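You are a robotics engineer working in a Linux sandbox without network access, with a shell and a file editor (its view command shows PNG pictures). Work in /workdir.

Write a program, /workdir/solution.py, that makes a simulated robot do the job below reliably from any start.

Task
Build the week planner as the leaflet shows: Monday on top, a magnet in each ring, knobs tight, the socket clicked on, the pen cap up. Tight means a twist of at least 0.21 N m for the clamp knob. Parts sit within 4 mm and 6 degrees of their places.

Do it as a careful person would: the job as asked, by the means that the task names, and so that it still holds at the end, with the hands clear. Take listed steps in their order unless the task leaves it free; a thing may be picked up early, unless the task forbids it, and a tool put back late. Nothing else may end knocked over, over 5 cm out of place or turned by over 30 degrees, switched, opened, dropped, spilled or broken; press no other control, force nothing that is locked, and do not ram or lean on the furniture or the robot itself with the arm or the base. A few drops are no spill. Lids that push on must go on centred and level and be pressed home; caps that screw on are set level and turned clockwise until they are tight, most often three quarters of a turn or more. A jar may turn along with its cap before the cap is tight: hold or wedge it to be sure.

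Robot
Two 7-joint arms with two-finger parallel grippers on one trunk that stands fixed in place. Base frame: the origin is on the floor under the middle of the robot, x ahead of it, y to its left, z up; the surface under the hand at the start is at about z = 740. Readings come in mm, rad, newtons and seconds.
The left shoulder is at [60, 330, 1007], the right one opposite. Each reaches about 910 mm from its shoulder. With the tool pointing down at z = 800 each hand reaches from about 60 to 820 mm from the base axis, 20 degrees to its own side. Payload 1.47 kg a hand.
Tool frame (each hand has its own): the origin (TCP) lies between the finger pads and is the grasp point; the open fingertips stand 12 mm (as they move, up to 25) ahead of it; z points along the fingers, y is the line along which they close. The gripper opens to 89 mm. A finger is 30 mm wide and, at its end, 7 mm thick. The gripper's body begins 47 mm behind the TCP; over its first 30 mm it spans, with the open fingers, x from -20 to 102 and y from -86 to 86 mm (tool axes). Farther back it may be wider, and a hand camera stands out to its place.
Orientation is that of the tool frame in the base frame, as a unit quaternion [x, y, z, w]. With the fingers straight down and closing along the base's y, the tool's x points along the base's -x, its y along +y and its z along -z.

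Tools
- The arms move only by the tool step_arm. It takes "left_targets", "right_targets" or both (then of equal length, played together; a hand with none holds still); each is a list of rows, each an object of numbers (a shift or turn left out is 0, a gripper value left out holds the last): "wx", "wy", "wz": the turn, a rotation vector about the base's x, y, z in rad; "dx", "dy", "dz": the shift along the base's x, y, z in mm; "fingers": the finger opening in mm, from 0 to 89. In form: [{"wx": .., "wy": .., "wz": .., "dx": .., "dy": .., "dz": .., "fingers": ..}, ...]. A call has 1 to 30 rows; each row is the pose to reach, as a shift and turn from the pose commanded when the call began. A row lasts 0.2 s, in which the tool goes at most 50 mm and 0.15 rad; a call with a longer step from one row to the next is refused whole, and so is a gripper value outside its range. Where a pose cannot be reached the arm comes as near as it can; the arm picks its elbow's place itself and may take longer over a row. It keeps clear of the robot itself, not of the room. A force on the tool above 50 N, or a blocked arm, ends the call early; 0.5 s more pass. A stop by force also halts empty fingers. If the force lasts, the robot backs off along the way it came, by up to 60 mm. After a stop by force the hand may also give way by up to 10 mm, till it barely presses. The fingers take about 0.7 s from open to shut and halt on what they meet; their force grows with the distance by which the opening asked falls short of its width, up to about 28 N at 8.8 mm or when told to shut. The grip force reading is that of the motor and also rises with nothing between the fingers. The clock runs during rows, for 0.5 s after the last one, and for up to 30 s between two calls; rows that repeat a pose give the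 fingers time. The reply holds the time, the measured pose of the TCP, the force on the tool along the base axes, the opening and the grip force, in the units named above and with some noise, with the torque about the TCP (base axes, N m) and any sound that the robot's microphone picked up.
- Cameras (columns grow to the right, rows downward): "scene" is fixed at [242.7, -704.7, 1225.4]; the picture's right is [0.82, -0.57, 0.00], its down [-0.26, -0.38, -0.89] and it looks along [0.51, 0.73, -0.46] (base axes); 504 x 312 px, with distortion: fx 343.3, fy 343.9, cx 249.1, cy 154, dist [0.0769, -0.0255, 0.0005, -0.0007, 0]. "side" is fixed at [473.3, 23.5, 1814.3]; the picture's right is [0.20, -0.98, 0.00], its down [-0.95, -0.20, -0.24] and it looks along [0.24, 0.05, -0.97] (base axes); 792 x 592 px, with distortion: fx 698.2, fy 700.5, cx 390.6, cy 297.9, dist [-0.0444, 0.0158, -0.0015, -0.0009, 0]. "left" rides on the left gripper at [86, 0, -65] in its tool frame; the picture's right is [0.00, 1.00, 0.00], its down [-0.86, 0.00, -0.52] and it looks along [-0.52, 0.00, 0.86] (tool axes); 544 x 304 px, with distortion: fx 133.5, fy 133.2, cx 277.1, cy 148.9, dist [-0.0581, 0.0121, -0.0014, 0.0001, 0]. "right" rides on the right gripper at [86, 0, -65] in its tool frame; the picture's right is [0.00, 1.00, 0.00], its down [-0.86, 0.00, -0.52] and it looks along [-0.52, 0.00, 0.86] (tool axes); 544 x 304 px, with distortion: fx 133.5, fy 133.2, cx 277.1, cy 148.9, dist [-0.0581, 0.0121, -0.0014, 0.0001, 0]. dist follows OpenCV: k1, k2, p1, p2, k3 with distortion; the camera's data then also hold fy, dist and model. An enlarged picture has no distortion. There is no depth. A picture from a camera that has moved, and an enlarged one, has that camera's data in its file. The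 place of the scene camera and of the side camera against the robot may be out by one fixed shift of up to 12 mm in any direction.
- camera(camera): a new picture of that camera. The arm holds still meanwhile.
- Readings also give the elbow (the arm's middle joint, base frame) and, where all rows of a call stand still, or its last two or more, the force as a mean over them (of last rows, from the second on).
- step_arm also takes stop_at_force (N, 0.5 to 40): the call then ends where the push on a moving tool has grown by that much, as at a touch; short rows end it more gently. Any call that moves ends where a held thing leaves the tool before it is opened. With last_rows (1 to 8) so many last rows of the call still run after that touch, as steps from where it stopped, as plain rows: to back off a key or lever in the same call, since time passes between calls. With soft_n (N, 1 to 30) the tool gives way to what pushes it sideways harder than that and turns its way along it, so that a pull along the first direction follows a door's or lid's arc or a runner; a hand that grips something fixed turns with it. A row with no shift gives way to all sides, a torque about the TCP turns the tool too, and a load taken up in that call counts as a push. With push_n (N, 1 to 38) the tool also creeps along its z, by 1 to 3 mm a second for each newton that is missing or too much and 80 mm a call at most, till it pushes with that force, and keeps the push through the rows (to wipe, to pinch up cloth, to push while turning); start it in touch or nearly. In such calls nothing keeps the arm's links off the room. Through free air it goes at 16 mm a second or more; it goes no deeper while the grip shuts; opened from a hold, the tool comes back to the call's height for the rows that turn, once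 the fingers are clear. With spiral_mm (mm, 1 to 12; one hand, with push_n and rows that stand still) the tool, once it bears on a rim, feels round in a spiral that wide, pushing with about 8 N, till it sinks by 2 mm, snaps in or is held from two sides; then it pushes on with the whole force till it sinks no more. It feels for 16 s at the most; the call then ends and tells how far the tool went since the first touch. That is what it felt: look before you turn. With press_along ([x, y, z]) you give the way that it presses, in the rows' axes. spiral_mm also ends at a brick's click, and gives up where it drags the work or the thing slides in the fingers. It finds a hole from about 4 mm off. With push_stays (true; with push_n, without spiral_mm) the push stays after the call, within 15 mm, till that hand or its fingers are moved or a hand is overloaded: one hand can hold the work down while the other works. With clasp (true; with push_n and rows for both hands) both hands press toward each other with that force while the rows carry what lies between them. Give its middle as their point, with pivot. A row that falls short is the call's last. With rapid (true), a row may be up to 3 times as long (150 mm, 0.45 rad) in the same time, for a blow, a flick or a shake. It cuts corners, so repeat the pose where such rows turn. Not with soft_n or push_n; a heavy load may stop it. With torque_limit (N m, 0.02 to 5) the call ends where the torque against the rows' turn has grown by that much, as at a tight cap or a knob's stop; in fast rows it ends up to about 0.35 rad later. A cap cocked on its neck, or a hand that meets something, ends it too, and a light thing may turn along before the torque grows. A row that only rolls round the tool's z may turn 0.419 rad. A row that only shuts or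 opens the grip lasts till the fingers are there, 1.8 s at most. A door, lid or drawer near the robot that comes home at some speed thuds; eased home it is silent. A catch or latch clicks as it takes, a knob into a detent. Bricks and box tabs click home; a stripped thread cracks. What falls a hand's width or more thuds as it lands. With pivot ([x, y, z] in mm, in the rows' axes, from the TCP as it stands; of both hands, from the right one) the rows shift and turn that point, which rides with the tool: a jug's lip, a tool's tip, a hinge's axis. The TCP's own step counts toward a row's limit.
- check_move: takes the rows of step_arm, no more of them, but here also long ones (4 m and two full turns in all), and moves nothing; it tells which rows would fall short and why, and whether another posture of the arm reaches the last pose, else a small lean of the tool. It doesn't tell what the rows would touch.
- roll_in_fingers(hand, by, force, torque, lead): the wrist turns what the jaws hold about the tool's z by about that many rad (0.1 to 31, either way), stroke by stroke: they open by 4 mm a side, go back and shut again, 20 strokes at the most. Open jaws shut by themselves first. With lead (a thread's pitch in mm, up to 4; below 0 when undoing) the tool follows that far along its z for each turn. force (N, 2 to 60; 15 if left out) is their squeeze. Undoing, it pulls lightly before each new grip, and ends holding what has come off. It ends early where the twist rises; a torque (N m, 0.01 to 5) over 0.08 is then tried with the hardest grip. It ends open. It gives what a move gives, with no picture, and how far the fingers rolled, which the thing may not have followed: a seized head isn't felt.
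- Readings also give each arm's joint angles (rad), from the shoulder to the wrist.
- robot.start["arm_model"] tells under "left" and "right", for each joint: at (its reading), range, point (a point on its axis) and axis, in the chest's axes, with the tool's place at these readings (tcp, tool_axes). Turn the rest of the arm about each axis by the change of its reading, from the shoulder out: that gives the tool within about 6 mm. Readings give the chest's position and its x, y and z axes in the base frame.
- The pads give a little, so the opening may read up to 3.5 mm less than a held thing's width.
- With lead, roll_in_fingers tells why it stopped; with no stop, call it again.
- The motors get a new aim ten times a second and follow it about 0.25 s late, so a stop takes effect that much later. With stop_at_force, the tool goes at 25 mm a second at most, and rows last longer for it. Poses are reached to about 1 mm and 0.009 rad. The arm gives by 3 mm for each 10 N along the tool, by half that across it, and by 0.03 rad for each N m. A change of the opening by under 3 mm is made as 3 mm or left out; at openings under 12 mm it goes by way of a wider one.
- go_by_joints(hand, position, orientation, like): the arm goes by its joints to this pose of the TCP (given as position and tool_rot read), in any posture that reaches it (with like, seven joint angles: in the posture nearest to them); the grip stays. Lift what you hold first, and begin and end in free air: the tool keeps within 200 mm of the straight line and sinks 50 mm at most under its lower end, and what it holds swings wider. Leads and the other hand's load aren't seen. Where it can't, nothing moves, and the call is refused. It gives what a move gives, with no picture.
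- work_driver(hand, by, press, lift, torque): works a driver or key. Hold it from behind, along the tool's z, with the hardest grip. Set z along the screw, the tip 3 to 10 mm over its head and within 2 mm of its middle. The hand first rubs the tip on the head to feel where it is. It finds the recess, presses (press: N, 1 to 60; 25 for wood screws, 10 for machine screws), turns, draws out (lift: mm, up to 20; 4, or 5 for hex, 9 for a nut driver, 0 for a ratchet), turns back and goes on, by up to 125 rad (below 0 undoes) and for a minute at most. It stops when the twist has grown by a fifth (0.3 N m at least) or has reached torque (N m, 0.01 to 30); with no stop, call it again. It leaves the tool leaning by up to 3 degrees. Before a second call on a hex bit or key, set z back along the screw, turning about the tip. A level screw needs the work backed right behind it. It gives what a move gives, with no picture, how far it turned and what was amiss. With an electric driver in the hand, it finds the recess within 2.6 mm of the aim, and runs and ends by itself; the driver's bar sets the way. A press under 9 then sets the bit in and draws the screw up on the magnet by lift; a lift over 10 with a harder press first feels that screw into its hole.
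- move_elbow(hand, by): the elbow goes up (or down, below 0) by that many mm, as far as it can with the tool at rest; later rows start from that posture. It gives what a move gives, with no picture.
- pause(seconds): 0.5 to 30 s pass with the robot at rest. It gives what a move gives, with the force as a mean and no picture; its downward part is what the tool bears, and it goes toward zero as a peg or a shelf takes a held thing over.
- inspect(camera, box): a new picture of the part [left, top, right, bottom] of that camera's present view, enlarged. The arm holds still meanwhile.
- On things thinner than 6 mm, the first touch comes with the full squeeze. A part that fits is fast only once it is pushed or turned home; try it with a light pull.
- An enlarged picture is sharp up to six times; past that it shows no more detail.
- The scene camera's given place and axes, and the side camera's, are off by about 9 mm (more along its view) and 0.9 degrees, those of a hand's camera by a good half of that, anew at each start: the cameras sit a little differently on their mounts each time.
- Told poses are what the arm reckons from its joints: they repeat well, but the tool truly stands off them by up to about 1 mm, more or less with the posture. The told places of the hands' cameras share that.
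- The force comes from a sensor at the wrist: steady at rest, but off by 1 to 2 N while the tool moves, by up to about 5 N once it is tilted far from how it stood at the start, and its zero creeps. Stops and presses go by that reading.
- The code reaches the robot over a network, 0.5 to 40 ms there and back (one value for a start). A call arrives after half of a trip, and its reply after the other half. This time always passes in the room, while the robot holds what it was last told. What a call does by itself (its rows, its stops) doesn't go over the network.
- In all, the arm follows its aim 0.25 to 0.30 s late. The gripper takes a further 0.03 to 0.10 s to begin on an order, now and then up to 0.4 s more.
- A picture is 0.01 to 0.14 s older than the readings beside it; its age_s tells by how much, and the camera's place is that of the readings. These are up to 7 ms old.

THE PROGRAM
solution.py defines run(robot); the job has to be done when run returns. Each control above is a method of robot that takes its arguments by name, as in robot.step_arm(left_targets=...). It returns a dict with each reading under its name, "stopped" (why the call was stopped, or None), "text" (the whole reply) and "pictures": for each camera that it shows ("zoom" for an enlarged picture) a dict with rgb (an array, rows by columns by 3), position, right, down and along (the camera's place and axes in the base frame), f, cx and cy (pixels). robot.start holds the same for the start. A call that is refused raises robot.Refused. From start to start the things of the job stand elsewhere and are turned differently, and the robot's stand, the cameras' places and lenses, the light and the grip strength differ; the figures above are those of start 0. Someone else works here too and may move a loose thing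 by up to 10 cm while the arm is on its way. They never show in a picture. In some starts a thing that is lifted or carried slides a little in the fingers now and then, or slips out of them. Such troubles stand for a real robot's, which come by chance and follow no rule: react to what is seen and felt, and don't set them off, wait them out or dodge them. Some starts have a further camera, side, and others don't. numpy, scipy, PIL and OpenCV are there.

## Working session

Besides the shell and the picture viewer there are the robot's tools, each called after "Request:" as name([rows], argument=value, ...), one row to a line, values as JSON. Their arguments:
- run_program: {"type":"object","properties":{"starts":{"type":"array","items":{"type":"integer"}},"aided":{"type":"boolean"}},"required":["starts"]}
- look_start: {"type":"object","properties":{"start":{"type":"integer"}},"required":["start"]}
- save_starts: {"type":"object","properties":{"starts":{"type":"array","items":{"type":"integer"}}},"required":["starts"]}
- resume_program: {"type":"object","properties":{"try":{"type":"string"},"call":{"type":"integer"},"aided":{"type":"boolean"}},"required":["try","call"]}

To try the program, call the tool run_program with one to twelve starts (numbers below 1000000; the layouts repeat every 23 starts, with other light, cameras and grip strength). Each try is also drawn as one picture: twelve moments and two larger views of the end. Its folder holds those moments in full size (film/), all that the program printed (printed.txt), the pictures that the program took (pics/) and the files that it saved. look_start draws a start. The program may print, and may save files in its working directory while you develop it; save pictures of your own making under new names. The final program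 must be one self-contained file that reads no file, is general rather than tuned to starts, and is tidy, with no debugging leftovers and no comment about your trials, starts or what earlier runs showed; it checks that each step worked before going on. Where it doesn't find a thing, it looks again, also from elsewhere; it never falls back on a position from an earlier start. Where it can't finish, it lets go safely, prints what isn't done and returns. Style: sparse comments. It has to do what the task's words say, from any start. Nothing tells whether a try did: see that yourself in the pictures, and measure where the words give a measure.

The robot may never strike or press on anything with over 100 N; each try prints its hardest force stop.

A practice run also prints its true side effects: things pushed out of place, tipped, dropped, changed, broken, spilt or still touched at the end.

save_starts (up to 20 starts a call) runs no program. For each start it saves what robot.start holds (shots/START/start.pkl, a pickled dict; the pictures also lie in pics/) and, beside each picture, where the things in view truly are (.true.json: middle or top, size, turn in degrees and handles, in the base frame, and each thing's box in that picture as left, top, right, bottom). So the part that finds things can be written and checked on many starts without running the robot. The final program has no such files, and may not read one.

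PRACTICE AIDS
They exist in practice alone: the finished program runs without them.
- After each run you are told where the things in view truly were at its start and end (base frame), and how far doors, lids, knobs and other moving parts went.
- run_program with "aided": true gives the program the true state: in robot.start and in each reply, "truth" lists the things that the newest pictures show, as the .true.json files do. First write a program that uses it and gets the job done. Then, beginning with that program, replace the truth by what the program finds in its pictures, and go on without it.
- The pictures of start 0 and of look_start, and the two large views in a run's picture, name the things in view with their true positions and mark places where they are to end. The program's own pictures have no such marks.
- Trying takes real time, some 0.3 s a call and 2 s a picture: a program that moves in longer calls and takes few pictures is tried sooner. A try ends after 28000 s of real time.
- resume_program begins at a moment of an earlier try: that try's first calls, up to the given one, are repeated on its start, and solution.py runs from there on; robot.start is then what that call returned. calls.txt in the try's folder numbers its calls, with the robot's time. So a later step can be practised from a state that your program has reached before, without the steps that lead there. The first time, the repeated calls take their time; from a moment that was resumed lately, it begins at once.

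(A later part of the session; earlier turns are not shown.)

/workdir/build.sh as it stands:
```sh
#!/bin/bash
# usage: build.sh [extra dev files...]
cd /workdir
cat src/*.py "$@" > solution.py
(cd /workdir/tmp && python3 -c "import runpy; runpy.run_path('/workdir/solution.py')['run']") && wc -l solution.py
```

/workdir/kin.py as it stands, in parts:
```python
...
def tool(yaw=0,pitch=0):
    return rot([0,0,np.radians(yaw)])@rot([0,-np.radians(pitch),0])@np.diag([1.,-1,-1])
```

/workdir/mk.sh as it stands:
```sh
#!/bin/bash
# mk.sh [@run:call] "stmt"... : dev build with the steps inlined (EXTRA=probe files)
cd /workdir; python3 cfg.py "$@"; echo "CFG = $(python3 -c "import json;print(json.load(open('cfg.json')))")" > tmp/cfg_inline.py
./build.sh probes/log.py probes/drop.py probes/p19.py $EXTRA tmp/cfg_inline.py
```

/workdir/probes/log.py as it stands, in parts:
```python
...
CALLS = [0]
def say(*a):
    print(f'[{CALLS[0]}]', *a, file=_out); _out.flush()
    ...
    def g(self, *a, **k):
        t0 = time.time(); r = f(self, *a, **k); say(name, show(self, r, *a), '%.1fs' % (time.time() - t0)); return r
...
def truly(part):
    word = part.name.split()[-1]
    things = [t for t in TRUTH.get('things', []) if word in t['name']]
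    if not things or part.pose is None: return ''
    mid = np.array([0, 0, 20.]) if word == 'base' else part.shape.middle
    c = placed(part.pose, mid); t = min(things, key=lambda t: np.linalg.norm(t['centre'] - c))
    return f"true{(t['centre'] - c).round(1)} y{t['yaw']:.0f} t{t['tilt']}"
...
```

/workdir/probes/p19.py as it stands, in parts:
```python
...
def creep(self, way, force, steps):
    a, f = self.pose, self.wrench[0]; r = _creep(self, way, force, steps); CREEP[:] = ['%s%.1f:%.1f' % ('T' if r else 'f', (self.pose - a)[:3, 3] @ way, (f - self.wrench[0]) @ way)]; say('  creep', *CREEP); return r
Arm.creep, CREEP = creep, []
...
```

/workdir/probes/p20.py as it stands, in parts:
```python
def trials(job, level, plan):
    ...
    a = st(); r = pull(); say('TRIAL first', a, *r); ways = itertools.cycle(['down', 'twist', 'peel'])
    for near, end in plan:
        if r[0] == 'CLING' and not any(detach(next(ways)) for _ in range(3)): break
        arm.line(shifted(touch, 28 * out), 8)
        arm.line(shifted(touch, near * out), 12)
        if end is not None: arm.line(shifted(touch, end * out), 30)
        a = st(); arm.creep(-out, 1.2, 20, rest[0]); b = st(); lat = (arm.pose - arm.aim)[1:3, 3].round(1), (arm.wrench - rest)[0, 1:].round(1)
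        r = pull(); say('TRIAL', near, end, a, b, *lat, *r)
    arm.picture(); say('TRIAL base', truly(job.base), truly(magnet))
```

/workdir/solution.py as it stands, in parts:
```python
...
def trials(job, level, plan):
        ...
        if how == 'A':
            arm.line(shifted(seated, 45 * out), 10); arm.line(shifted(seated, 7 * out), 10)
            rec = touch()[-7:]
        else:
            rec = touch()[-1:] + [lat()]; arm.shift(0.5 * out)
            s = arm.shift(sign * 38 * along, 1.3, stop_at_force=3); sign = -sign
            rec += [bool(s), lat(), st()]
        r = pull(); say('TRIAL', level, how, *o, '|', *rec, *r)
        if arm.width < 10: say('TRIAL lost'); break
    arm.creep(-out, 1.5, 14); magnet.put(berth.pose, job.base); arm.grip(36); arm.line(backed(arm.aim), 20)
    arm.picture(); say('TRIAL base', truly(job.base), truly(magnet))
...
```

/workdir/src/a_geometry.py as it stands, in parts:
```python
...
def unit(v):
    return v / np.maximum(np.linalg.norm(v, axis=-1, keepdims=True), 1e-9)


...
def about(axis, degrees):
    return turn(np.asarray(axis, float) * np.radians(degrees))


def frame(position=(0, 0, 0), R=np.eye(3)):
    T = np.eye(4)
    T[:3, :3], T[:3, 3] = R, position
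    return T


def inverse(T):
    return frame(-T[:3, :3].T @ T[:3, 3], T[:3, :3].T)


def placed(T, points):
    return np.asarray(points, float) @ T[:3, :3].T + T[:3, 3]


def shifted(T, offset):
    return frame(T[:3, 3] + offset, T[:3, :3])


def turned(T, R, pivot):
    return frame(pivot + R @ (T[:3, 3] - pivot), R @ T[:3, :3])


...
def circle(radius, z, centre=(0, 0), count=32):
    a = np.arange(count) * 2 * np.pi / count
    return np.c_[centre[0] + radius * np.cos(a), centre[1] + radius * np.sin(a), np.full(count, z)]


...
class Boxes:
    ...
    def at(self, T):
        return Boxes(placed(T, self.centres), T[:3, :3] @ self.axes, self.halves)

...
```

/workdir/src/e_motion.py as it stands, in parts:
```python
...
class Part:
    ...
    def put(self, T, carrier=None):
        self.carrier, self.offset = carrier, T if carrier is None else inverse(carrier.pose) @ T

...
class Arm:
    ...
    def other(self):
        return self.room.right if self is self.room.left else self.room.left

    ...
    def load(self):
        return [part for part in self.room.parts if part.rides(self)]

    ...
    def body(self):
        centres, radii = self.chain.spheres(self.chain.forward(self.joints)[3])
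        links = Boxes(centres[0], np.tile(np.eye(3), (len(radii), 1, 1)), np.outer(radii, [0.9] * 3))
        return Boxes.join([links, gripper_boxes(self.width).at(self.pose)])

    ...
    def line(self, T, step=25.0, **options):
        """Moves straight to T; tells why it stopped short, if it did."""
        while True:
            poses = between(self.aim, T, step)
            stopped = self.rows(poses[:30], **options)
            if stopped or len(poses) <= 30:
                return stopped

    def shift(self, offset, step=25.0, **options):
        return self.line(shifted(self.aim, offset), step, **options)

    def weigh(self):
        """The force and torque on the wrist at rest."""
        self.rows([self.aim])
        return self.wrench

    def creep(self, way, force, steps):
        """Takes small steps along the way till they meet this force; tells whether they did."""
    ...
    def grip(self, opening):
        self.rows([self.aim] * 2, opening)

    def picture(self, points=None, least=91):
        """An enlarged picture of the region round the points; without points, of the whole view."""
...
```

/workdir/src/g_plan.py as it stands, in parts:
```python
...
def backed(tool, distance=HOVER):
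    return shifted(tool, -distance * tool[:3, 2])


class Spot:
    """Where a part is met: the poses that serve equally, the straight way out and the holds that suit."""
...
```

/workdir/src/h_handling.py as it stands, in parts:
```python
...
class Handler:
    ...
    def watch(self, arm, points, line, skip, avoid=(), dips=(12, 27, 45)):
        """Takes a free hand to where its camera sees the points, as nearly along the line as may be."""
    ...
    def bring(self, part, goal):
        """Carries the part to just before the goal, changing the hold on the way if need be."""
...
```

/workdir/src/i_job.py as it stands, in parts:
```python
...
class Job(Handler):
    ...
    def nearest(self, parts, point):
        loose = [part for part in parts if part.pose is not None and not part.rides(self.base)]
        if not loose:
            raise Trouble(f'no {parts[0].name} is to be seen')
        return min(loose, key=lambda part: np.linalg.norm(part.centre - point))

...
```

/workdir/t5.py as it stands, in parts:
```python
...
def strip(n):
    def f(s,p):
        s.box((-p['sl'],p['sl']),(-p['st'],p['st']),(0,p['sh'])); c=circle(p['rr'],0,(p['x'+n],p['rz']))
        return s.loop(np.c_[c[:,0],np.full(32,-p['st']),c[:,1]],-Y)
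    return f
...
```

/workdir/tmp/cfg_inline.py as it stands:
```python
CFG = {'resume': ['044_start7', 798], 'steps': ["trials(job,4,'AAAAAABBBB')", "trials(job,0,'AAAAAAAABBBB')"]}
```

```bash
cd /workdir
cat > probes/p21.py <<'E'
def trials(job, level, plan):
    ring = job.strips[level].pose @ job.rings[level]; strip = job.strips[level]
    magnet, out, along = job.nearest(job.magnets, ring[:3, 3]), ring[:3, 2], ring[:3, 0]
    spot = Spot([ring @ spin for spin in magnet.kind.spins[6::12]], 35 * out, lambda hold: hold.tool[2, 2] < -0.95)
    berth = job.bring(magnet, spot)
    arm, seated = berth.arm, berth.pose @ inverse(magnet.offset)
    pts = placed(strip.pose, [(x, -3, z) for x in (-100, -50) for z in (0, 30)] if arm.side < 0 else [(x, -3, z) for x in (70, 110) for z in (-5, 40)])
    job.watch(arm.other, pts, 3 * unit(along * arm.side + 0.55 * out), [strip], [arm.body().at(frame(-35 * out))], dips=(12, 27))
    rest = arm.weigh()
    def F(): return (arm.wrench - rest)[0] @ out
    def st(): return '%.1f:%.1f' % ((arm.pose - seated)[:3, 3] @ out, F())
    def look(): return arm.other.picture(pts).index
    def pull():
        for _ in range(9):
            arm.shift(0.8 * out)
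            if F() < -1.5: return 'CLING', st()
        return 'no', st()
    r = ('no',)
    for how in plan:
        if r[0] == 'CLING': arm.creep(-out, 2.5, 10); arm.shift(8 * out, 30)
        arm.line(shifted(seated, 35 * out), 10); arm.line(shifted(seated, 8 * out), 8)
        rest = arm.weigh(); rec = [look(), st()]
        for _ in range(20):
            arm.shift(-0.8 * out); rec.append(st()); f = F(); look()
            if f > 1.2: break
        r = pull(); say('TRIAL', level, *rec, *r, look())
        if arm.width < 10: say('TRIAL lost'); break
    arm.creep(-out, 1.5, 14); magnet.put(berth.pose, job.base); arm.picture(); t = truly(magnet); arm.grip(36); arm.line(backed(arm.aim), 20)
    arm.picture(); say('TRIAL base', truly(job.base), t, truly(magnet))
E
EXTRA=probes/p21.py ./mk.sh @044_start7:798 "trials(job,4,'AAAAAAAA')" "trials(job,1,'AAAAA')"
```

```text
2425 solution.py
```

Request:
resume_program(try="044_start7", call=798, aided=true)

```text
start 7: the program ran to its end; ended at 1641 s after 538 calls; force stops 0; side effects: none; picture: runs/051_start7/film.png
truly, at the start (base frame, mm): planner base middle [699.0, 53.0, 760.0], turned -115.0 degrees; grooved post middle [714.0, -154.0, 751.0], turned -82.0 degrees; grooved post middle [696.0, -228.0, 751.0], turned -89.0 degrees; head rail middle [666.0, -284.0, 750.0], turned 4.0 degrees; day strip middle [729.0, 360.0, 759.0], turned -90.0 degrees; pin magnet middle [559.0, 146.0, 751.0], turned -70.0 degrees; day strip middle [553.0, 373.0, 755.0], turned -90.0 degrees; pin magnet middle [531.0, 94.0, 751.0], turned -107.0 degrees; day strip middle [787.0, 340.0, 743.0], turned -91.0 degrees; pin magnet middle [531.0, 46.0, 751.0], turned -88.0 degrees; day strip middle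 [573.0, 353.0, 743.0], turned -90.0 degrees; pin magnet middle [555.0, -9.0, 751.0], turned -87.0 degrees; day strip middle [671.0, 333.0, 759.0], turned -105.0 degrees; pin magnet middle [535.0, -97.0, 751.0], turned -76.0 degrees; planner pen middle [825.0, 320.0, 751.0], turned -180.0 degrees; mini eraser middle [879.0, -278.0, 753.0], turned -8.0 degrees
truly, at the end (base frame, mm): planner base middle [619.0, 22.0, 760.0], turned -89.0 degrees; grooved post middle [637.0, 138.0, 856.0], turned -89.0 degrees; grooved post middle [642.0, -93.0, 856.0], turned 91.0 degrees; head rail middle [639.0, 23.0, 944.0], turned 91.0 degrees; day strip middle [640.0, 23.0, 795.0], turned -89.0 degrees; pin magnet middle [521.0, 220.0, 752.0], turned -85.0 degrees; day strip middle [640.0, 22.0, 825.0], turned -89.0 degrees; pin magnet middle [621.0, 56.0, 788.0], turned -55.0 degrees; day strip middle [640.0, 23.0, 855.0], turned -88.0 degrees; pin magnet middle [626.0, -15.0, 913.0], turned -89.0 degrees; day strip middle [640.0, 22.0, 885.0], turned -88.0 degrees; pin magnet middle [561.0, -179.0, 752.0], turned -72.0 degrees; day strip middle [639.0, 21.0, 915.0], turned -88.0 degrees; pin magnet middle [535.0, -97.0, 751.0], turned -76.0 degrees; planner pen middle [825.0, 320.0, 751.0], turned -180.0 degrees; mini eraser middle [879.0, -278.0, 753.0], turned -8.0 degrees
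```

```bash
cd /workdir && grep "TRIAL\|TROUBLE\|CRASH\|heard\|MAGNET\|limit" runs/051*/dev.txt | ./sq | cut -c1-220; cat show.py | head -30 | cut -c1-200
```

```text
[859] TRIAL 4 4 8.0:0.0 7.0:-0.1 7.0:-0.1 5.7:-0.1 4.9:-0.3 3.2:-0.1 3.4:-0.3 2.5:-0.2 1.2:-0.2 1.2:-0.1 -0.1:-0.0 -0.6:0.5 -1.4:1.2 -1.6:0.9 -2.1:1.9 CLING 1.8:-1.5 19
[907] TRIAL 4 20 8.0:0.0 7.0:0.1 6.6:0.1 5.8:0.2 4.8:0.0 3.6:0.2 3.5:0.2 2.6:0.3 1.2:0.1 1.4:0.1 -0.1:0.3 -0.6:1.0 -1.0:0.9 -1.7:1.4 no 5.0:0.2 34
[945] TRIAL 4 35 8.0:0.0 7.1:0.1 7.1:0.2 5.7:0.2 4.8:0.1 3.5:0.2 3.7:0.2 2.6:0.0 1.1:0.1 1.1:-0.3 0.1:-0.0 -0.6:0.8 -1.5:1.2 no 6.0:-0.1 48
[983] TRIAL 4 49 8.2:0.0 6.8:-0.1 7.0:-0.2 5.9:-0.1 4.6:-0.1 4.8:-0.1 3.0:-0.1 2.2:0.0 2.4:-0.0 0.8:0.2 -0.2:0.1 -0.7:0.8 -1.5:1.2 no 6.1:-0.1 62
[1021] TRIAL 4 63 8.3:0.0 6.8:0.1 7.0:0.2 6.0:0.3 4.6:0.2 3.7:0.3 3.9:0.3 2.2:0.4 1.5:0.5 1.5:0.3 0.1:0.3 -0.4:0.8 -1.3:1.6 no 5.3:0.2 76
[1059] TRIAL 4 77 7.9:0.0 7.9:0.1 6.3:-0.0 5.4:-0.0 5.1:0.0 3.9:0.0 3.3:0.1 2.8:0.2 1.9:0.2 1.0:-0.0 0.9:0.2 -0.4:0.6 -1.3:1.0 -2.1:1.7 CLING 2.0:-2.0 91
[1106] TRIAL 4 92 8.0:0.0 7.2:0.1 6.2:-0.2 5.9:-0.1 4.9:0.1 3.5:-0.1 3.7:0.0 2.8:-0.1 1.3:-0.2 0.5:-0.1 0.5:-0.1 -0.5:0.7 -1.3:1.0 -2.0:1.4 no 4.5:-0.2 106
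[1146] TRIAL 4 107 7.9:0.0 6.9:-0.1 7.1:0.0 5.6:-0.2 4.9:0.0 3.2:-0.2 3.4:-0.2 2.3:-0.2 1.2:-0.2 1.4:-0.2 0.1:-0.5 -1.1:0.0 -1.3:0.8 -2.2:1.4 no 4.1:-0.5 121
[1161] TRIAL base true[0 1 0] y-90 t0 true[2.2 0.1 -0.1] y-90 t90 true[1.2 0.1 -2.1] y-90 t89
[1219] TRIAL 1 128 8.0:0.0 6.7:0.1 6.3:0.2 5.6:0.2 4.6:0.2 3.4:0.0 3.6:0.0 2.7:0.0 1.4:0.5 1.4:0.4 0.7:0.9 0.4:2.5 no 6.1:-0.1 140
[1245] TRIAL 1 141 8.5:0.0 7.3:-0.1 5.8:-0.1 6.0:-0.3 5.2:-0.1 3.7:0.2 3.8:0.3 1.9:-0.6 1.8:-0.9 0.9:2.1 CLING 2.2:-2.5 151
[1273] TRIAL 1 152 8.3:0.0 7.6:0.2 5.9:-0.1 5.4:0.0 4.5:-0.7 4.4:-0.3 3.7:1.0 3.3:2.1 CLING 4.3:-2.3 160
[1300] TRIAL 1 161 7.5:0.0 7.5:0.0 6.2:-0.4 5.7:0.2 5.3:1.7 no 12.4:-0.7 166
[1322] TRIAL 1 167 7.7:0.0 7.6:-0.1 6.8:-0.2 5.6:0.6 5.5:1.9 no 12.6:-0.5 172
[1336] TRIAL base true[-4 2 0] y-89 t0 true[-4.7 0.3 1.1] y-87 t91 true[-7.7 -0.7 -36.9] y-55 t108
from t10 import *
import os, glob, copy
def show(run,cols,w,idx,plain=False):
    if run.lstrip('-').isdigit(): run=os.path.basename(sorted(glob.glob('/workdir/runs/*'))[int(run)])
    V=views(run); K=kinds(); ims=[]
    for i in idx:
        v=V[i]; last={}
        for name,g,T,s,a in v.p['fits']: last[name]=T
        items=[] if plain else [(K[n].shape,T) for n,T in last.items() if n in K]
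        v.pose=v.p.get('pose2',v.pose)
        im=overlay(v,items=items,s=2)
        cv2.putText(im,str(i),(5,40),0,1.4,(0,255,255),3); ims.append(im)
    mont(ims,cols,'/workdir/tmp/m.png',w)
if __name__=='__main__':
    show(sys.argv[1],int(sys.argv[2]),int(sys.argv[3]),[int(a) for a in sys.argv[4:] if a!='p'],'p' in sys.argv)
```

```bash
cd /workdir && python3 show.py -1 2 1000 4 128 p
```

```text
(no output)
```

View /workdir/tmp/m.png

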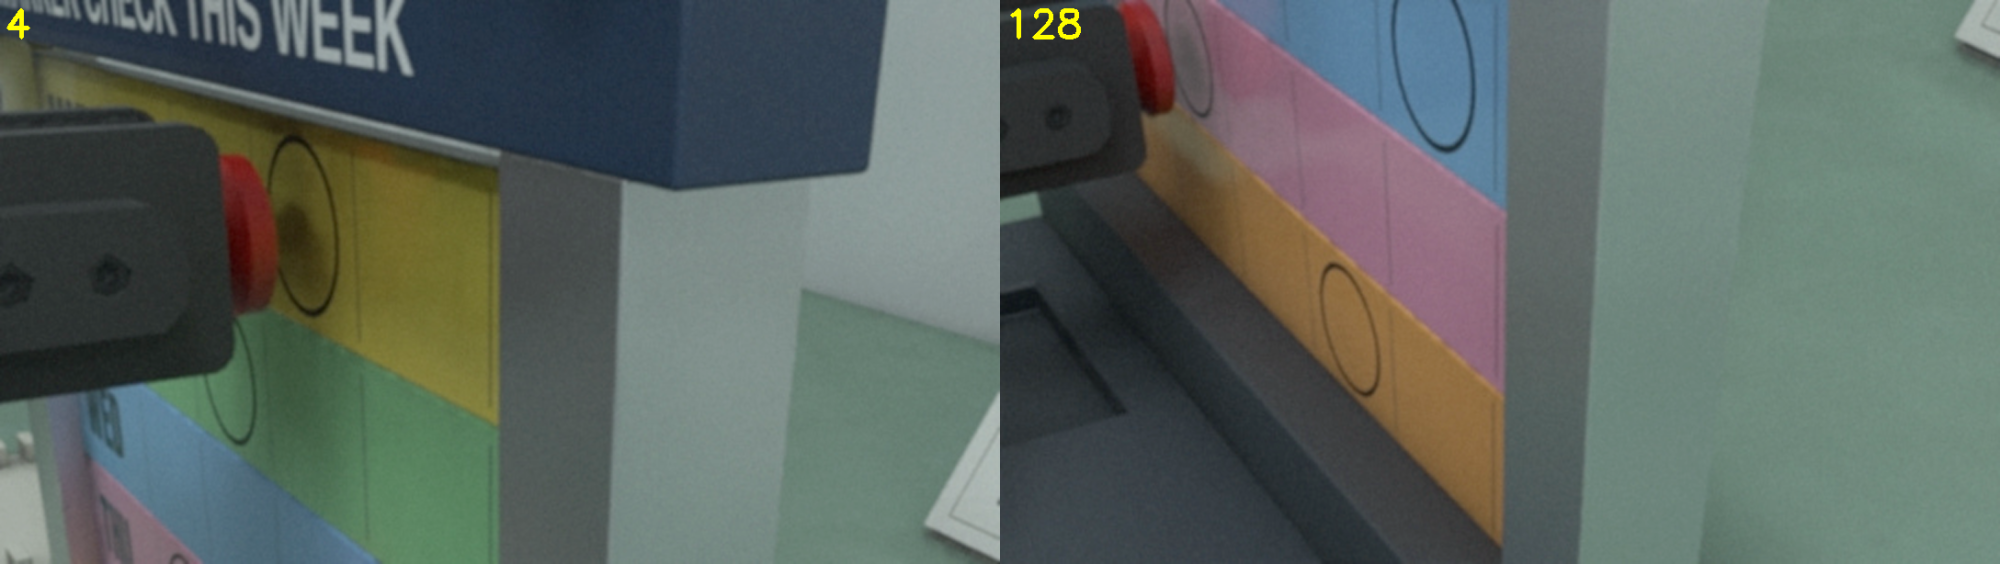

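```bash
cd /workdir && cat > tmp/t27.py <<'E'
import pickle,cv2,numpy as np,re
from scipy.ndimage import gaussian_filter1d as g
L=pickle.load(open('runs/051_start7/log.pkl','rb'))
def im(i): return cv2.imdecode(np.frombuffer(L[i]['rgb'],np.uint8),1).astype(float).sum(2)
def loc(I,x,y0,y1,order,r=13):
    s=.544; x=int(x*s); p=np.log(I[int(y0*s):int(y1*s),x-r-6:x+r+6]).mean(0); d=g(p,1.3,order=order)[6:-6]; k=d[1:-1].argmax()+1
    return x-r+k+(d[k-1]-d[k+1])/(2*(d[k-1]-2*d[k]+d[k+1]))
for l in open('runs/051_start7/dev.txt'):
    w=l.split()
    if len(w)>3 and w[1]=='TRIAL' and w[2] in '14':
        a,b=int(w[3]),int(w[-1]); A=((355,190,300,3.3),(620,250,450,4.4)) if w[2]=='4' else ((300,110,180,2.7),(603,100,300,4.0))
        I=[im(i) for i in range(a,b+1)]
        print(w[2],w[-3].ljust(5),'hand ',*['%5.1f'%float(x.split(':')[0]) for x in w[4:-3]+[w[-2]]])
        for n,(x,y0,y1,sc),o in zip(('strip','post '),A,(2,1)): print('       ',n,*['%5.1f'%(-(loc(i,x,y0,y1,o,13 if w[2]=='4' else 24)-x*.544)/sc) for i in I])
E
python3 tmp/t27.py
```

```text
4 CLING hand    8.0   7.0   7.0   5.7   4.9   3.2   3.4   2.5   1.2   1.2  -0.1  -0.6  -1.4  -1.6  -2.1   1.8
        strip   3.4   3.4   3.4   3.4   3.4   3.3   3.4   3.4   1.8   1.7   4.7   2.8   2.2   2.3   1.8   2.5
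        post    0.5   0.5   0.5   0.5   0.6   0.5   0.5   0.5   1.5   1.5   1.0   0.2  -0.6  -0.6  -1.1   2.4
4 no    hand    8.0   7.0   6.6   5.8   4.8   3.6   3.5   2.6   1.2   1.4  -0.1  -0.6  -1.0  -1.7   5.0
        strip   2.3   2.7   2.7   2.7   2.8   2.6   2.6   2.6   2.3   2.4   0.8   4.0   3.8   2.9   3.4
        post    1.5   2.0   2.0   2.0   2.0   2.5   2.5   2.5   2.4   2.3   1.0   0.4   0.3  -0.7  -0.8
4 no    hand    8.0   7.1   7.1   5.7   4.8   3.5   3.7   2.6   1.1   1.1   0.1  -0.6  -1.5   6.0
        strip   3.4   3.4   3.4   3.4   3.4   3.4   3.4   3.5   2.1   2.2   1.0   3.2   2.9   2.5
        post   -0.7  -0.7  -0.8  -0.7  -0.7  -0.8  -0.7  -0.7   1.9   1.9   1.1   0.2  -0.3   2.5
4 no    hand    8.2   6.8   7.0   5.9   4.6   4.8   3.0   2.2   2.4   0.8  -0.2  -0.7  -1.5   6.1
        strip   2.5   2.5   2.4   2.4   2.4   2.4   2.0   2.1   2.1   1.9   0.9   4.2   3.0   2.9
        post    2.5   2.5   2.5   2.5   2.5   2.5   2.3   2.5   2.5   2.3   1.2   0.4  -0.6  -0.6
4 no    hand    8.3   6.8   7.0   6.0   4.6   3.7   3.9   2.2   1.5   1.5   0.1  -0.4  -1.3   5.3
        strip   3.2   3.2   3.2   3.2   3.2   3.2   3.2   3.2   3.3   3.3   1.0   0.4   3.4   4.0
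        post   -0.4  -0.4  -0.4  -0.4  -0.4  -0.4  -0.4  -0.4  -0.4  -0.4   1.0   0.6  -0.2  -0.2
4 CLING hand    7.9   7.9   6.3   5.4   5.1   3.9   3.3   2.8   1.9   1.0   0.9  -0.4  -1.3  -2.1   2.0
        strip   3.8   3.8   3.7   3.8   3.7   3.8   3.9   3.8   3.9   1.8   1.4   0.6   3.3   2.5   3.1
        post   -0.3  -0.3  -0.3  -0.3  -0.3  -0.3  -0.3  -0.3  -0.3   1.7   1.2   0.5  -0.3  -1.2   2.8
4 no    hand    8.0   7.2   6.2   5.9   4.9   3.5   3.7   2.8   1.3   0.5   0.5  -0.5  -1.3  -2.0   4.5
        strip   2.2   2.2   2.1   2.2   2.1   2.1   2.1   2.1   2.0   1.4   1.4   3.9   3.4   2.7   3.0
        post    1.4   1.4   1.4   1.5   1.4   1.5   1.5   2.5   2.5   1.8   1.7   0.5  -0.1  -1.1  -1.0
4 no    hand    7.9   6.9   7.1   5.6   4.9   3.2   3.4   2.3   1.2   1.4   0.1  -1.1  -1.3  -2.2   4.1
        strip   2.6   3.1   3.0   3.0   3.0   3.1   3.0   3.1   3.2   3.2   1.0   3.7   3.1   2.3   3.0
        post   -1.2  -1.0  -1.0  -1.0  -1.0  -1.0  -1.0  -1.0  -1.0  -1.0   1.0   0.2  -0.4  -1.2   2.5
1 no    hand    8.0   6.7   6.3   5.6   4.6   3.4   3.6   2.7   1.4   1.4   0.7   0.4   6.1
        strip   0.6   0.5   0.6   0.6   0.6   0.3   0.6   1.7   1.5   1.6   0.9   0.4   0.7
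        post    0.9   0.8   0.9   0.8   0.9   0.8   0.9   2.6   2.6   2.4   1.9   1.5   1.4
1 CLING hand    8.5   7.3   5.8   6.0   5.2   3.7   3.8   1.9   1.8   0.9   2.2
        strip   0.9   0.9   0.7   0.9   0.8   0.8   0.8   2.1   2.2   0.9   1.5
        post    1.4   1.4   1.3   1.4   1.4   1.4   1.5   2.6   2.5   1.8   1.7
1 CLING hand    8.3   7.6   5.9   5.4   4.5   4.4   3.7   3.3   4.3
        strip   3.5   3.4   3.5   3.5   4.4   4.6   4.0   3.5   3.8
        post    3.2   3.2   3.3   3.2   3.5   3.6   3.3   2.8   3.0
1 no    hand    7.5   7.5   6.2   5.7   5.3  12.4
        strip   5.6   5.5   6.4   5.8   5.4   5.4
        post    4.0   4.0   4.2   3.7   3.3   3.3
1 no    hand    7.7   7.6   6.8   5.6   5.5  12.6
        strip   5.4   5.4   6.1   5.8   5.7   5.6
        post    3.3   3.3   3.9   3.8   3.6   3.6
```

```bash
cd /workdir
cat > probes/p21.py <<'E'
def trials(job, level, plan):
    ring = job.strips[level].pose @ job.rings[level]; strip = job.strips[level]
    magnet, out, along = job.nearest(job.magnets, ring[:3, 3]), ring[:3, 2], ring[:3, 0]
    spot = Spot([ring @ spin for spin in magnet.kind.spins[6::12]], 35 * out, lambda hold: hold.tool[2, 2] < -0.95)
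    berth = job.bring(magnet, spot)
    arm, seated = berth.arm, berth.pose @ inverse(magnet.offset)
    rest = arm.weigh()
    def F(): return (arm.wrench - rest)[0] @ out
    def st(): return '%.1f:%.1f' % ((arm.pose - seated)[:3, 3] @ out, F())
    def tr(): arm.picture(placed(ring, circle(30, 0))); return truly(magnet)
    def twist():
        a, w = arm.aim, arm.wrench; arm.line(turned(a, about(out, 3), ring[:3, 3])); d = w - arm.wrench; arm.line(a)
        return round(d[1] @ out, 2), round((arm.wrench - w + d)[1] @ out, 2), d[0].round(1)
    touch, good, plan = None, False, list(plan)
    while plan or not good:
        how = plan.pop(0) if plan else 0
        if good:
            arm.grip(4); arm.shift(8 * out, 30)
        if touch is None: arm.line(shifted(seated, 8 * out), 8)
        else:
            arm.line(shifted(touch, 35 * out), 10); arm.line(shifted(touch, (how or 6) * out), 10)
        rest = arm.weigh()
        if how: arm.line(touch, 30)
        a = st()
        for _ in range(20):
            if F() > 1.2: break
            arm.shift(-0.8 * out)
        touch, b = arm.aim, st(); t = twist(); good = t[0] > 0.06; rel = ()
        if good:
            magnet.put(berth.pose, job.base); t0 = tr(); arm.grip(36); rel = t0, tr()
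        say('TRIAL', level, how, a, b, *t, *rel)
        if arm.width < 10 or CALLS[0] > 1900: say('TRIAL lost'); break
    arm.line(backed(arm.aim), 20)
    arm.picture(); say('TRIAL base', truly(job.base), truly(magnet))
E
EXTRA=probes/p21.py ./mk.sh @044_start7:798 "trials(job,4,[0,0,0,7,7,7])" "trials(job,2,[0,0,7,7])" "trials(job,0,[0,7,14]*6)"
```

```text
2430 solution.py
```

Request:
resume_program(try="044_start7", call=798, aided=true)

```text
start 7: the program ran to its end; ended at 2363 s after 1190 calls; force stops 0; side effects: planner magnet is still touched; picture: runs/052_start7/film.png
truly, at the start (base frame, mm): planner base middle [699.0, 53.0, 760.0], turned -115.0 degrees; grooved post middle [714.0, -154.0, 751.0], turned -82.0 degrees; grooved post middle [696.0, -228.0, 751.0], turned -89.0 degrees; head rail middle [666.0, -284.0, 750.0], turned 4.0 degrees; day strip middle [729.0, 360.0, 759.0], turned -90.0 degrees; pin magnet middle [559.0, 146.0, 751.0], turned -70.0 degrees; day strip middle [553.0, 373.0, 755.0], turned -90.0 degrees; pin magnet middle [531.0, 94.0, 751.0], turned -107.0 degrees; day strip middle [787.0, 340.0, 743.0], turned -91.0 degrees; pin magnet middle [531.0, 46.0, 751.0], turned -88.0 degrees; day strip middle [573.0, 353.0, 743.0], turned -90.0 degrees; pin magnet middle [555.0, -9.0, 751.0], turned -87.0 degrees; day strip middle [671.0, 333.0, 759.0], turned -105.0 degrees; pin magnet middle [535.0, -97.0, 751.0], turned -76.0 degrees; planner pen middle [825.0, 320.0, 751.0], turned -180.0 degrees; mini eraser middle [879.0, -278.0, 753.0], turned -8.0 degrees
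truly, at the end (base frame, mm): planner base middle [619.0, 21.0, 760.0], turned -91.0 degrees; grooved post middle [641.0, 136.0, 857.0], turned -91.0 degrees; grooved post middle [638.0, -94.0, 857.0], turned 89.0 degrees; head rail middle [639.0, 21.0, 944.0], turned 89.0 degrees; day strip middle [640.0, 21.0, 795.0], turned -91.0 degrees; pin magnet middle [521.0, 220.0, 752.0], turned -85.0 degrees; day strip middle [640.0, 20.0, 825.0], turned -91.0 degrees; pin magnet middle [531.0, 94.0, 751.0], turned -107.0 degrees; day strip middle [640.0, 20.0, 855.0], turned -91.0 degrees; pin magnet middle [520.0, -61.0, 752.0], turned 129.0 degrees; day strip middle [640.0, 22.0, 885.0], turned -91.0 degrees; pin magnet middle [561.0, -179.0, 752.0], turned -72.0 degrees; day strip middle [639.0, 22.0, 915.0], turned -91.0 degrees; pin magnet middle [566.0, -14.0, 807.0], turned 90.0 degrees; planner pen middle [825.0, 320.0, 751.0], turned -180.0 degrees; mini eraser middle [879.0, -278.0, 753.0], turned -8.0 degrees
```

```bash
cd /workdir && grep "TRIAL\|TROUBLE\|CRASH\|heard\|MAGNET\|limit" runs/052*/dev.txt | ./sq | cut -c1-160 | head -50
```

```text
[837] TRIAL 4 0 8.1:0.0 -2.5:1.3 0.19 0.4 [1.1 -1.4 -1.4] true[2.2 0.1 -0.1] y-90 t90 true[1.2 0.1 -0.1] y-90 t89
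[856] TRIAL 4 0 2.4:0.0 -3.9:1.4 0.21 0.42 [-0.6 -0.2 -0.6] true[2.2 0.1 0.9] y-90 t90 true[1.2 0.1 -0.1] y-90 t89
[865] TRIAL 4 0 1.5:0.0 0.1:1.5 -0.0 -0.0 [-0.9 -0.5 0.3]
[872] TRIAL 4 7 0.4:0.6 0.1:1.9 0.0 -0.01 [-0.2 0.6 -0.2]
[879] TRIAL 4 7 -0.0:0.7 -0.2:2.7 0.0 -0.01 [0.5 0.3 -0.3]
[885] TRIAL 4 7 -0.2:1.8 -0.2:1.8 -0.0 0.01 [1.3 -0.5 -0.3]
[895] TRIAL 4 0 4.7:0.0 0.8:1.3 -0.0 -0.0 [-1.2 -0.3 0.3]
[908] TRIAL 4 0 6.3:0.0 0.1:1.5 0.01 0.01 [-0.9 -0.8 -0.1]
[921] TRIAL 4 0 5.9:0.0 0.3:1.3 0.0 0.0 [-1 -0.5 -0.3]
[934] TRIAL 4 0 5.6:0.0 -0.0:1.6 0.0 0.0 [0.5 -0.8 -0.3]
[947] TRIAL 4 0 5.7:0.0 -0.2:1.7 0.02 -0.0 [0.5 -0.7 -0.1]
[959] TRIAL 4 0 4.7:0.0 -0.0:1.4 0.02 0.01 [0.8 -1.1 -0.1]
[972] TRIAL 4 0 5.4:0.0 -0.0:2.0 -0.01 0.0 [0.8 0.4 0.4]
[984] TRIAL 4 0 4.6:0.0 -0.1:1.6 0.01 0.01 [0.7 -1.1 0.1]
[996] TRIAL 4 0 5.1:0.0 -0.0:1.4 -0.0 -0.0 [-0.6 -0.6 0.1]
[1009] TRIAL 4 0 6.1:0.0 0.2:1.3 0.02 0.01 [0.4 -0.9 -0.2]
[1021] TRIAL 4 0 5.1:0.0 0.3:1.5 0.0 -0.0 [-0.7 -0.5 -0.2]
[1033] TRIAL 4 0 6.0:0.0 0.7:1.2 0.01 0.01 [-1.2 -0.3 0.1]
[1045] TRIAL 4 0 6.2:0.0 0.5:1.4 -0.0 -0.0 [-1.1 -0.4 0]
[1059] TRIAL 4 0 6.4:0.0 -0.3:1.3 -0.01 0.0 [-0.9 0.6 -0.1]
[1071] TRIAL 4 0 5.3:0.0 -0.1:1.6 0.0 0.0 [-0.7 -0.4 -0.3]
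[1084] TRIAL 4 0 6.4:0.0 0.1:1.3 0.01 0.01 [-0.7 -0.4 -0.2]
[1097] TRIAL 4 0 5.5:0.0 -0.2:1.6 0.01 0.01 [0.6 -0.7 0.2]
[1109] TRIAL 4 0 5.1:0.0 -0.2:1.4 0.01 0.01 [-0.6 -0.4 0.2]
[1121] TRIAL 4 0 5.2:0.0 0.3:1.2 -0.0 0.0 [-0.1 -0.7 0.2]
[1134] TRIAL 4 0 5.1:0.0 -0.5:1.4 0.01 0.0 [-1.2 -0.6 -0.1]
[1147] TRIAL 4 0 5.1:0.0 -0.5:1.7 0.01 0.01 [1.1 -1.1 -0.4]
[1159] TRIAL 4 0 4.9:0.0 -0.3:1.3 0.01 0.0 [0.8 -0.3 0.1]
[1173] TRIAL 4 0 5.4:0.0 -0.8:2.4 0.0 -0.0 [0.5 -0.2 0.1]
[1184] TRIAL 4 0 4.3:0.0 -0.4:1.3 0.01 0.0 [-0.8 -0.6 0]
[1198] TRIAL 4 0 5.3:0.0 -0.7:2.4 0.01 0.01 [0.6 -0.8 0]
[1210] TRIAL 4 0 4.0:0.0 -0.6:1.7 0.0 -0.0 [1.3 -0.6 0]
[1223] TRIAL 4 0 4.8:0.0 -0.7:2.4 0.01 0.0 [0.4 -0.9 -0.1]
[1235] TRIAL 4 0 4.3:0.0 -0.7:2.2 -0.01 -0.01 [0.3 -0.2 0.2]
[1247] TRIAL 4 0 4.3:0.0 -0.5:1.3 0.01 0.01 [0.7 -0.6 0]
[1259] TRIAL 4 0 4.6:0.0 -0.4:1.3 0.02 0.0 [-1.3 -0.2 0]
[1272] TRIAL 4 0 5.2:0.0 -0.5:1.3 0.0 0.0 [-0.3 -0.1 -0.1]
[1285] TRIAL 4 0 4.9:0.0 -0.6:1.9 0.01 0.0 [0.2 -0.7 0.2]
[1296] TRIAL 4 0 4.3:0.0 -0.1:1.2 -0.0 -0.0 [-1.2 -0.5 0.1]
[1309] TRIAL 4 0 5.7:0.0 -0.1:1.4 -0.0 0.0 [0.2 0 -0.1]
[1323] TRIAL 4 0 4.9:0.0 -0.7:2.5 -0.0 -0.0 [-0.1 0.4 0.3]
[1334] TRIAL 4 0 4.4:0.0 -0.4:1.3 0.01 0.0 [-1.2 -0.6 -0.2]
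[1348] TRIAL 4 0 5.5:0.0 -0.8:2.3 -0.0 0.01 [0.5 0.2 0.1]
[1360] TRIAL 4 0 4.1:0.0 -0.7:1.4 0.0 -0.0 [0.9 -0.8 0.1]
[1372] TRIAL 4 0 4.5:0.0 -0.9:1.8 -0.0 -0.0 [-0.4 0 0.1]
[1385] TRIAL 4 0 5.2:0.0 -0.8:1.5 0.01 -0.0 [0.2 -0.9 0]
[1397] TRIAL 4 0 4.7:0.0 -0.6:1.4 -0.01 0.0 [-0.5 0.6 0.2]
[1409] TRIAL 4 0 5.1:0.0 -0.7:1.3 -0.01 -0.01 [-1.1 -0.6 0]
[1422] TRIAL 4 0 5.0:0.0 -0.7:1.5 0.01 0.0 [-0.5 -0.7 -0.1]
[1434] TRIAL 4 0 5.4:0.0 -0.2:1.2 0.01 -0.0 [-1.1 -0.5 0]
```

```bash
cd /workdir && grep "TRIAL\|TROUBLE\|CRASH\|heard\|MAGNET\|limit\|~" runs/052*/dev.txt | ./sq | cut -c1-160 | tail -n +51 | awk '!($3==4 && $7<0.05 && NR%8)' | head -30; ls runs/052*/film
```

```text
[1536] TRIAL 4 0 6.5:0.0 -1.1:2.4 0.01 0.01 [-0.7 0 0.5]
[1636] TRIAL 4 0 3.7:0.0 -1.2:2.4 0.01 0.01 [0.3 -0.1 0]
[1736] TRIAL 4 0 4.0:0.0 -1.2:2.4 0.02 0.01 [-0.2 -0.7 0.2]
[1835] TRIAL 4 0 3.4:0.0 -1.3:1.9 0.0 -0.01 [-1.1 -0.3 -0.3]
[1910] TRIAL lost
[1912] TRIAL base true[-3 1 0] y-91 t0 true[-60.8 0.1 -3.1] y-90 t90
[1938] TRIAL 2 0 8.2:0.0 2.8:1.9 0.02 0.03 [0.6 -1 0.1]
[1938] TRIAL lost
[1940] TRIAL base true[-3 1 0] y-91 t0 true[0.1 -0.1 -0.4] y90 t90
[1986] TRIAL 0 0 8.3:0.0 4.6:1.8 0.0 0.02 [0.7 -0.3 0.3]
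[1986] TRIAL lost
[1988] TRIAL base true[-4 1 0] y-91 t0 true[-0.1 0.6 1.5] y90 t92
00_1303s.png
01_1372s.png
02_1445s.png
03_1521s.png
04_1601s.png
05_1686s.png
06_1869s.png
07_1969s.png
08_2073s.png
09_2182s.png
10_2297s.png
11_2363s.png
```

```bash
cd /workdir && grep TAKE runs/05[012]*/dev.txt | ./sq | cut -c1-200; python3 - <<'E'
import cv2
a=cv2.imread('/workdir/runs/052_start7/film/05_1686s.png'); print(a.shape)
E
python3 show.py -1 3 660 4 6 7 8 p
```

```text
runs/050_start7/dev.txt:[798] TAKE magnet left c4.8 h[0 0 33] o36 [530 46 773] z[0 0 -1] x[-1 0 0] -> [607 -14 915] z[1 0 0] x[0 0 -1]
runs/050_start7/dev.txt:[1074] TAKE magnet left c5.9 h[7 0 33] o36 [528 -93 773] z[0.15 -0.09 -0.98] x[-0.9 0.5 -0.2] -> [607 -14 802] z[0.98 0 -0.17] x[0.2 0 1]
runs/051_start7/dev.txt:[798] TAKE magnet left c4.8 h[0 0 33] o36 [530 46 773] z[0 0 -1] x[-1 0 0] -> [607 -14 915] z[1 0 0] x[0 0 -1]
runs/051_start7/dev.txt:[1161] TAKE magnet left c4.7 h[0 0 33] o36 [530 94 774] z[0 0 -1] x[0.7 0.7 0] -> [607 57 825] z[1 0 0] x[0 0 1]
runs/052_start7/dev.txt:[798] TAKE magnet left c4.8 h[0 0 33] o36 [530 46 773] z[0 0 -1] x[-1 0 0] -> [607 -14 915] z[1 0 0] x[0 0 -1]
runs/052_start7/dev.txt:[1912] TAKE magnet left c4.6 h[7 0 33] o36 [528 -93 773] z[0.15 -0.09 -0.98] x[0.9 -0.5 0.2] -> [607 -50 862] z[0.98 0 -0.17] x[-0.2 0 -1]
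runs/052_start7/dev.txt:[1953] TAKE magnet right c6.3 h[7 0 33] o36 [613 -180 773] z[0.17 0 -0.99] x[-1 0 -0.2] -> [607 -14 802] z[0.98 0 -0.17] x[0.2 0 1]
(400, 640, 3)
```

View /workdir/tmp/m.png

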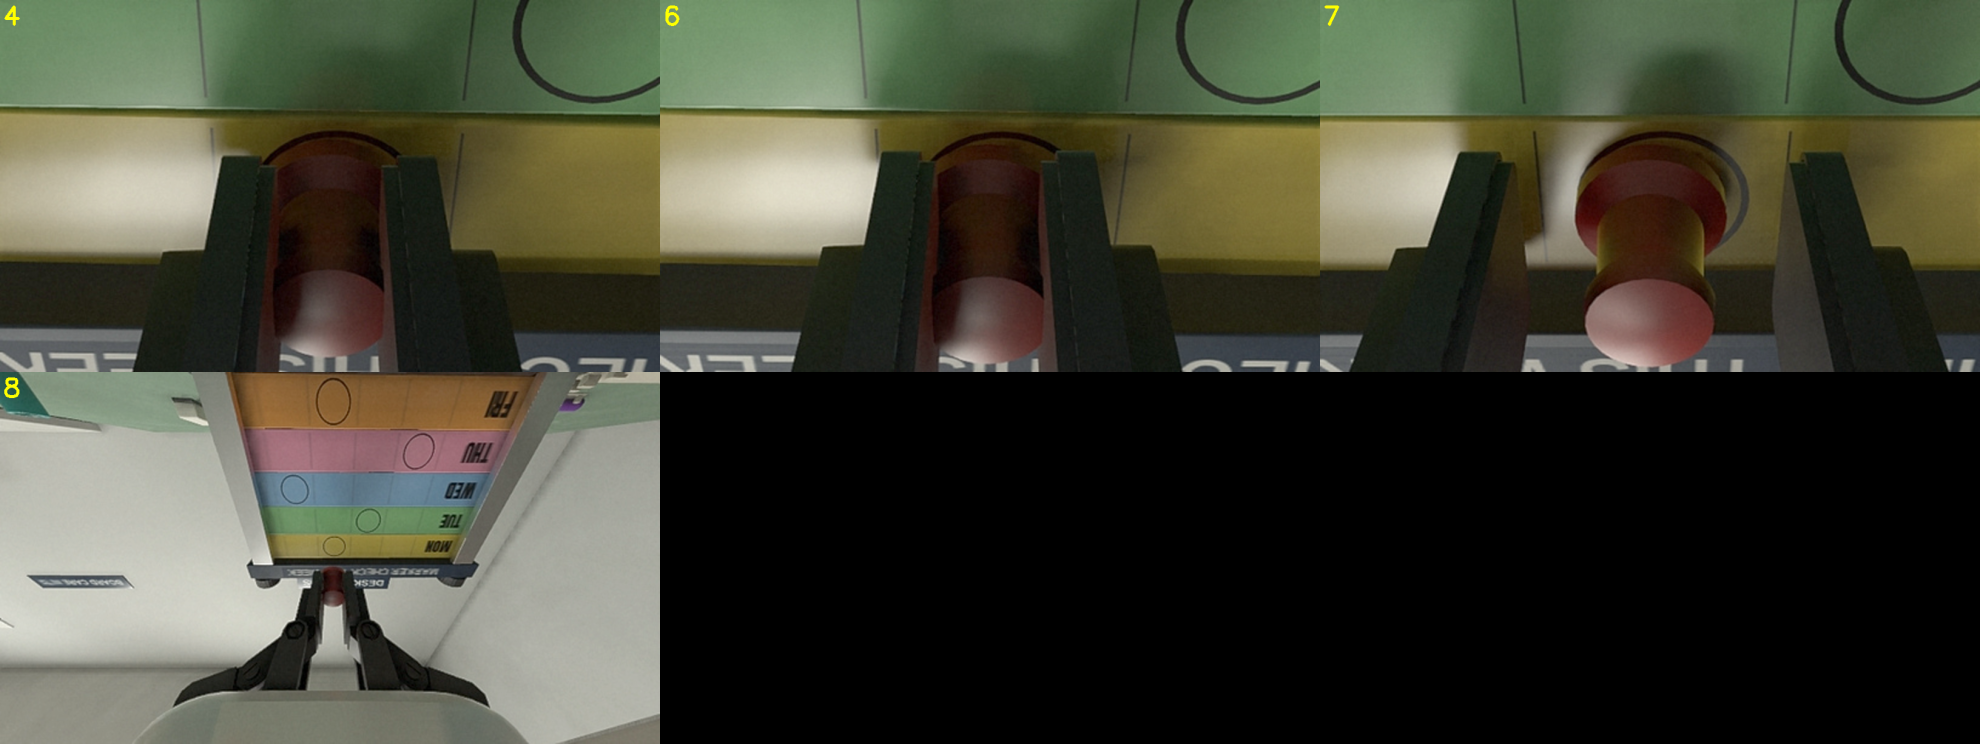

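```bash
cd /workdir
cat > probes/p21.py <<'E'
def trials(job, level, plan):
    ring = job.strips[level].pose @ job.rings[level]; strip = job.strips[level]
    magnet, out, along = job.nearest(job.magnets, ring[:3, 3]), ring[:3, 2], ring[:3, 0]
    arm = job.room.left; arm.aim = seated = arm.pose; magnet.put(ring, arm)
    pts = placed(strip.pose, [(x, -3, z) for x in (70, 110) for z in (-5, 40)])
    job.watch(arm.other, pts, 3 * unit(along * arm.side + 0.55 * out), [strip], [arm.body().at(frame(-35 * out))], dips=(12, 27))
    def F(): return (arm.wrench - rest)[0] @ out
    def st(): return '%.1f:%.1f' % ((arm.pose - T)[:3, 3] @ out, F())
    def look(): return arm.other.picture(pts).index
    def twist():
        a, w = arm.aim, arm.wrench; arm.line(turned(a, about(out, 3), ring[:3, 3])); d = w - arm.wrench; arm.line(a)
        return round(d[1] @ out, 2)
    for back, near, push, pitch, yaw, dz in plan:
        T = shifted(turned(seated, about(Y, pitch) @ about(Z, yaw), ring[:3, 3]), dz * Z); first = look()
        arm.line(shifted(seated, back * out), 10); look(); arm.line(shifted(T, near * out), 10)
        rest = arm.weigh(); look(); rec = [first, st()]
        for _ in range(22):
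            arm.shift(-0.8 * out); rec.append(st()); f = F(); look()
            if f > push: break
        t = twist(); say('TRIAL', (back, near, push, pitch, yaw, dz), t, truly(magnet), '|', *rec)
        if t > 0.06: arm.shift(8 * out, 30)
        if arm.width < 10: say('TRIAL lost'); break
E
EXTRA=probes/p21.py ./mk.sh @044_start7:798 "trials(job,4,[(35,6,1.2,0,0,0)]*2+[(60,10,1.2,0,0,0),(35,6,3.5,0,0,0),(35,6,1.2,0,0,0),(35,6,1.2,0,0,2),(35,6,1.2,0,0,-2)]+[(35,6,1.2,p,y,0) for p,y in ((2,0),(-2,0),(0,2),(0,-2)) for _ in 'ab'])"
```

```text
2418 solution.py
```

Request:
resume_program(try="052_start7", call=895, aided=true)

```text
start 7: the program ran to its end; ended at 1586 s after 387 calls; force stops 0; side effects: planner magnet is still touched; picture: runs/053_start7/film.png
truly, at the start (base frame, mm): planner base middle [699.0, 53.0, 760.0], turned -115.0 degrees; grooved post middle [714.0, -154.0, 751.0], turned -82.0 degrees; grooved post middle [696.0, -228.0, 751.0], turned -89.0 degrees; head rail middle [666.0, -284.0, 750.0], turned 4.0 degrees; day strip middle [729.0, 360.0, 759.0], turned -90.0 degrees; pin magnet middle [559.0, 146.0, 751.0], turned -70.0 degrees; day strip middle [553.0, 373.0, 755.0], turned -90.0 degrees; pin magnet middle [531.0, 94.0, 751.0], turned -107.0 degrees; day strip middle [787.0, 340.0, 743.0], turned -91.0 degrees; pin magnet middle [531.0, 46.0, 751.0], turned -88.0 degrees; day strip middle [573.0, 353.0, 743.0], turned -90.0 degrees; pin magnet middle [555.0, -9.0, 751.0], turned -87.0 degrees; day strip middle [671.0, 333.0, 759.0], turned -105.0 degrees; pin magnet middle [535.0, -97.0, 751.0], turned -76.0 degrees; planner pen middle [825.0, 320.0, 751.0], turned -180.0 degrees; mini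 eraser middle [879.0, -278.0, 753.0], turned -8.0 degrees
truly, at the end (base frame, mm): planner base middle [620.0, 22.0, 760.0], turned -91.0 degrees; grooved post middle [642.0, 136.0, 857.0], turned -91.0 degrees; grooved post middle [639.0, -94.0, 857.0], turned 89.0 degrees; head rail middle [641.0, 22.0, 944.0], turned 89.0 degrees; day strip middle [640.0, 21.0, 795.0], turned -91.0 degrees; pin magnet middle [521.0, 220.0, 752.0], turned -85.0 degrees; day strip middle [640.0, 20.0, 825.0], turned -91.0 degrees; pin magnet middle [531.0, 94.0, 751.0], turned -107.0 degrees; day strip middle [641.0, 21.0, 855.0], turned -91.0 degrees; pin magnet middle [627.0, -13.0, 915.0], turned -92.0 degrees; day strip middle [641.0, 21.0, 885.0], turned -91.0 degrees; pin magnet middle [561.0, -179.0, 752.0], turned -72.0 degrees; day strip middle [642.0, 20.0, 915.0], turned -91.0 degrees; pin magnet middle [535.0, -97.0, 751.0], turned -76.0 degrees; planner pen middle [825.0, 320.0, 751.0], turned -180.0 degrees; mini eraser middle [879.0, -278.0, 753.0], turned -8.0 degrees
```

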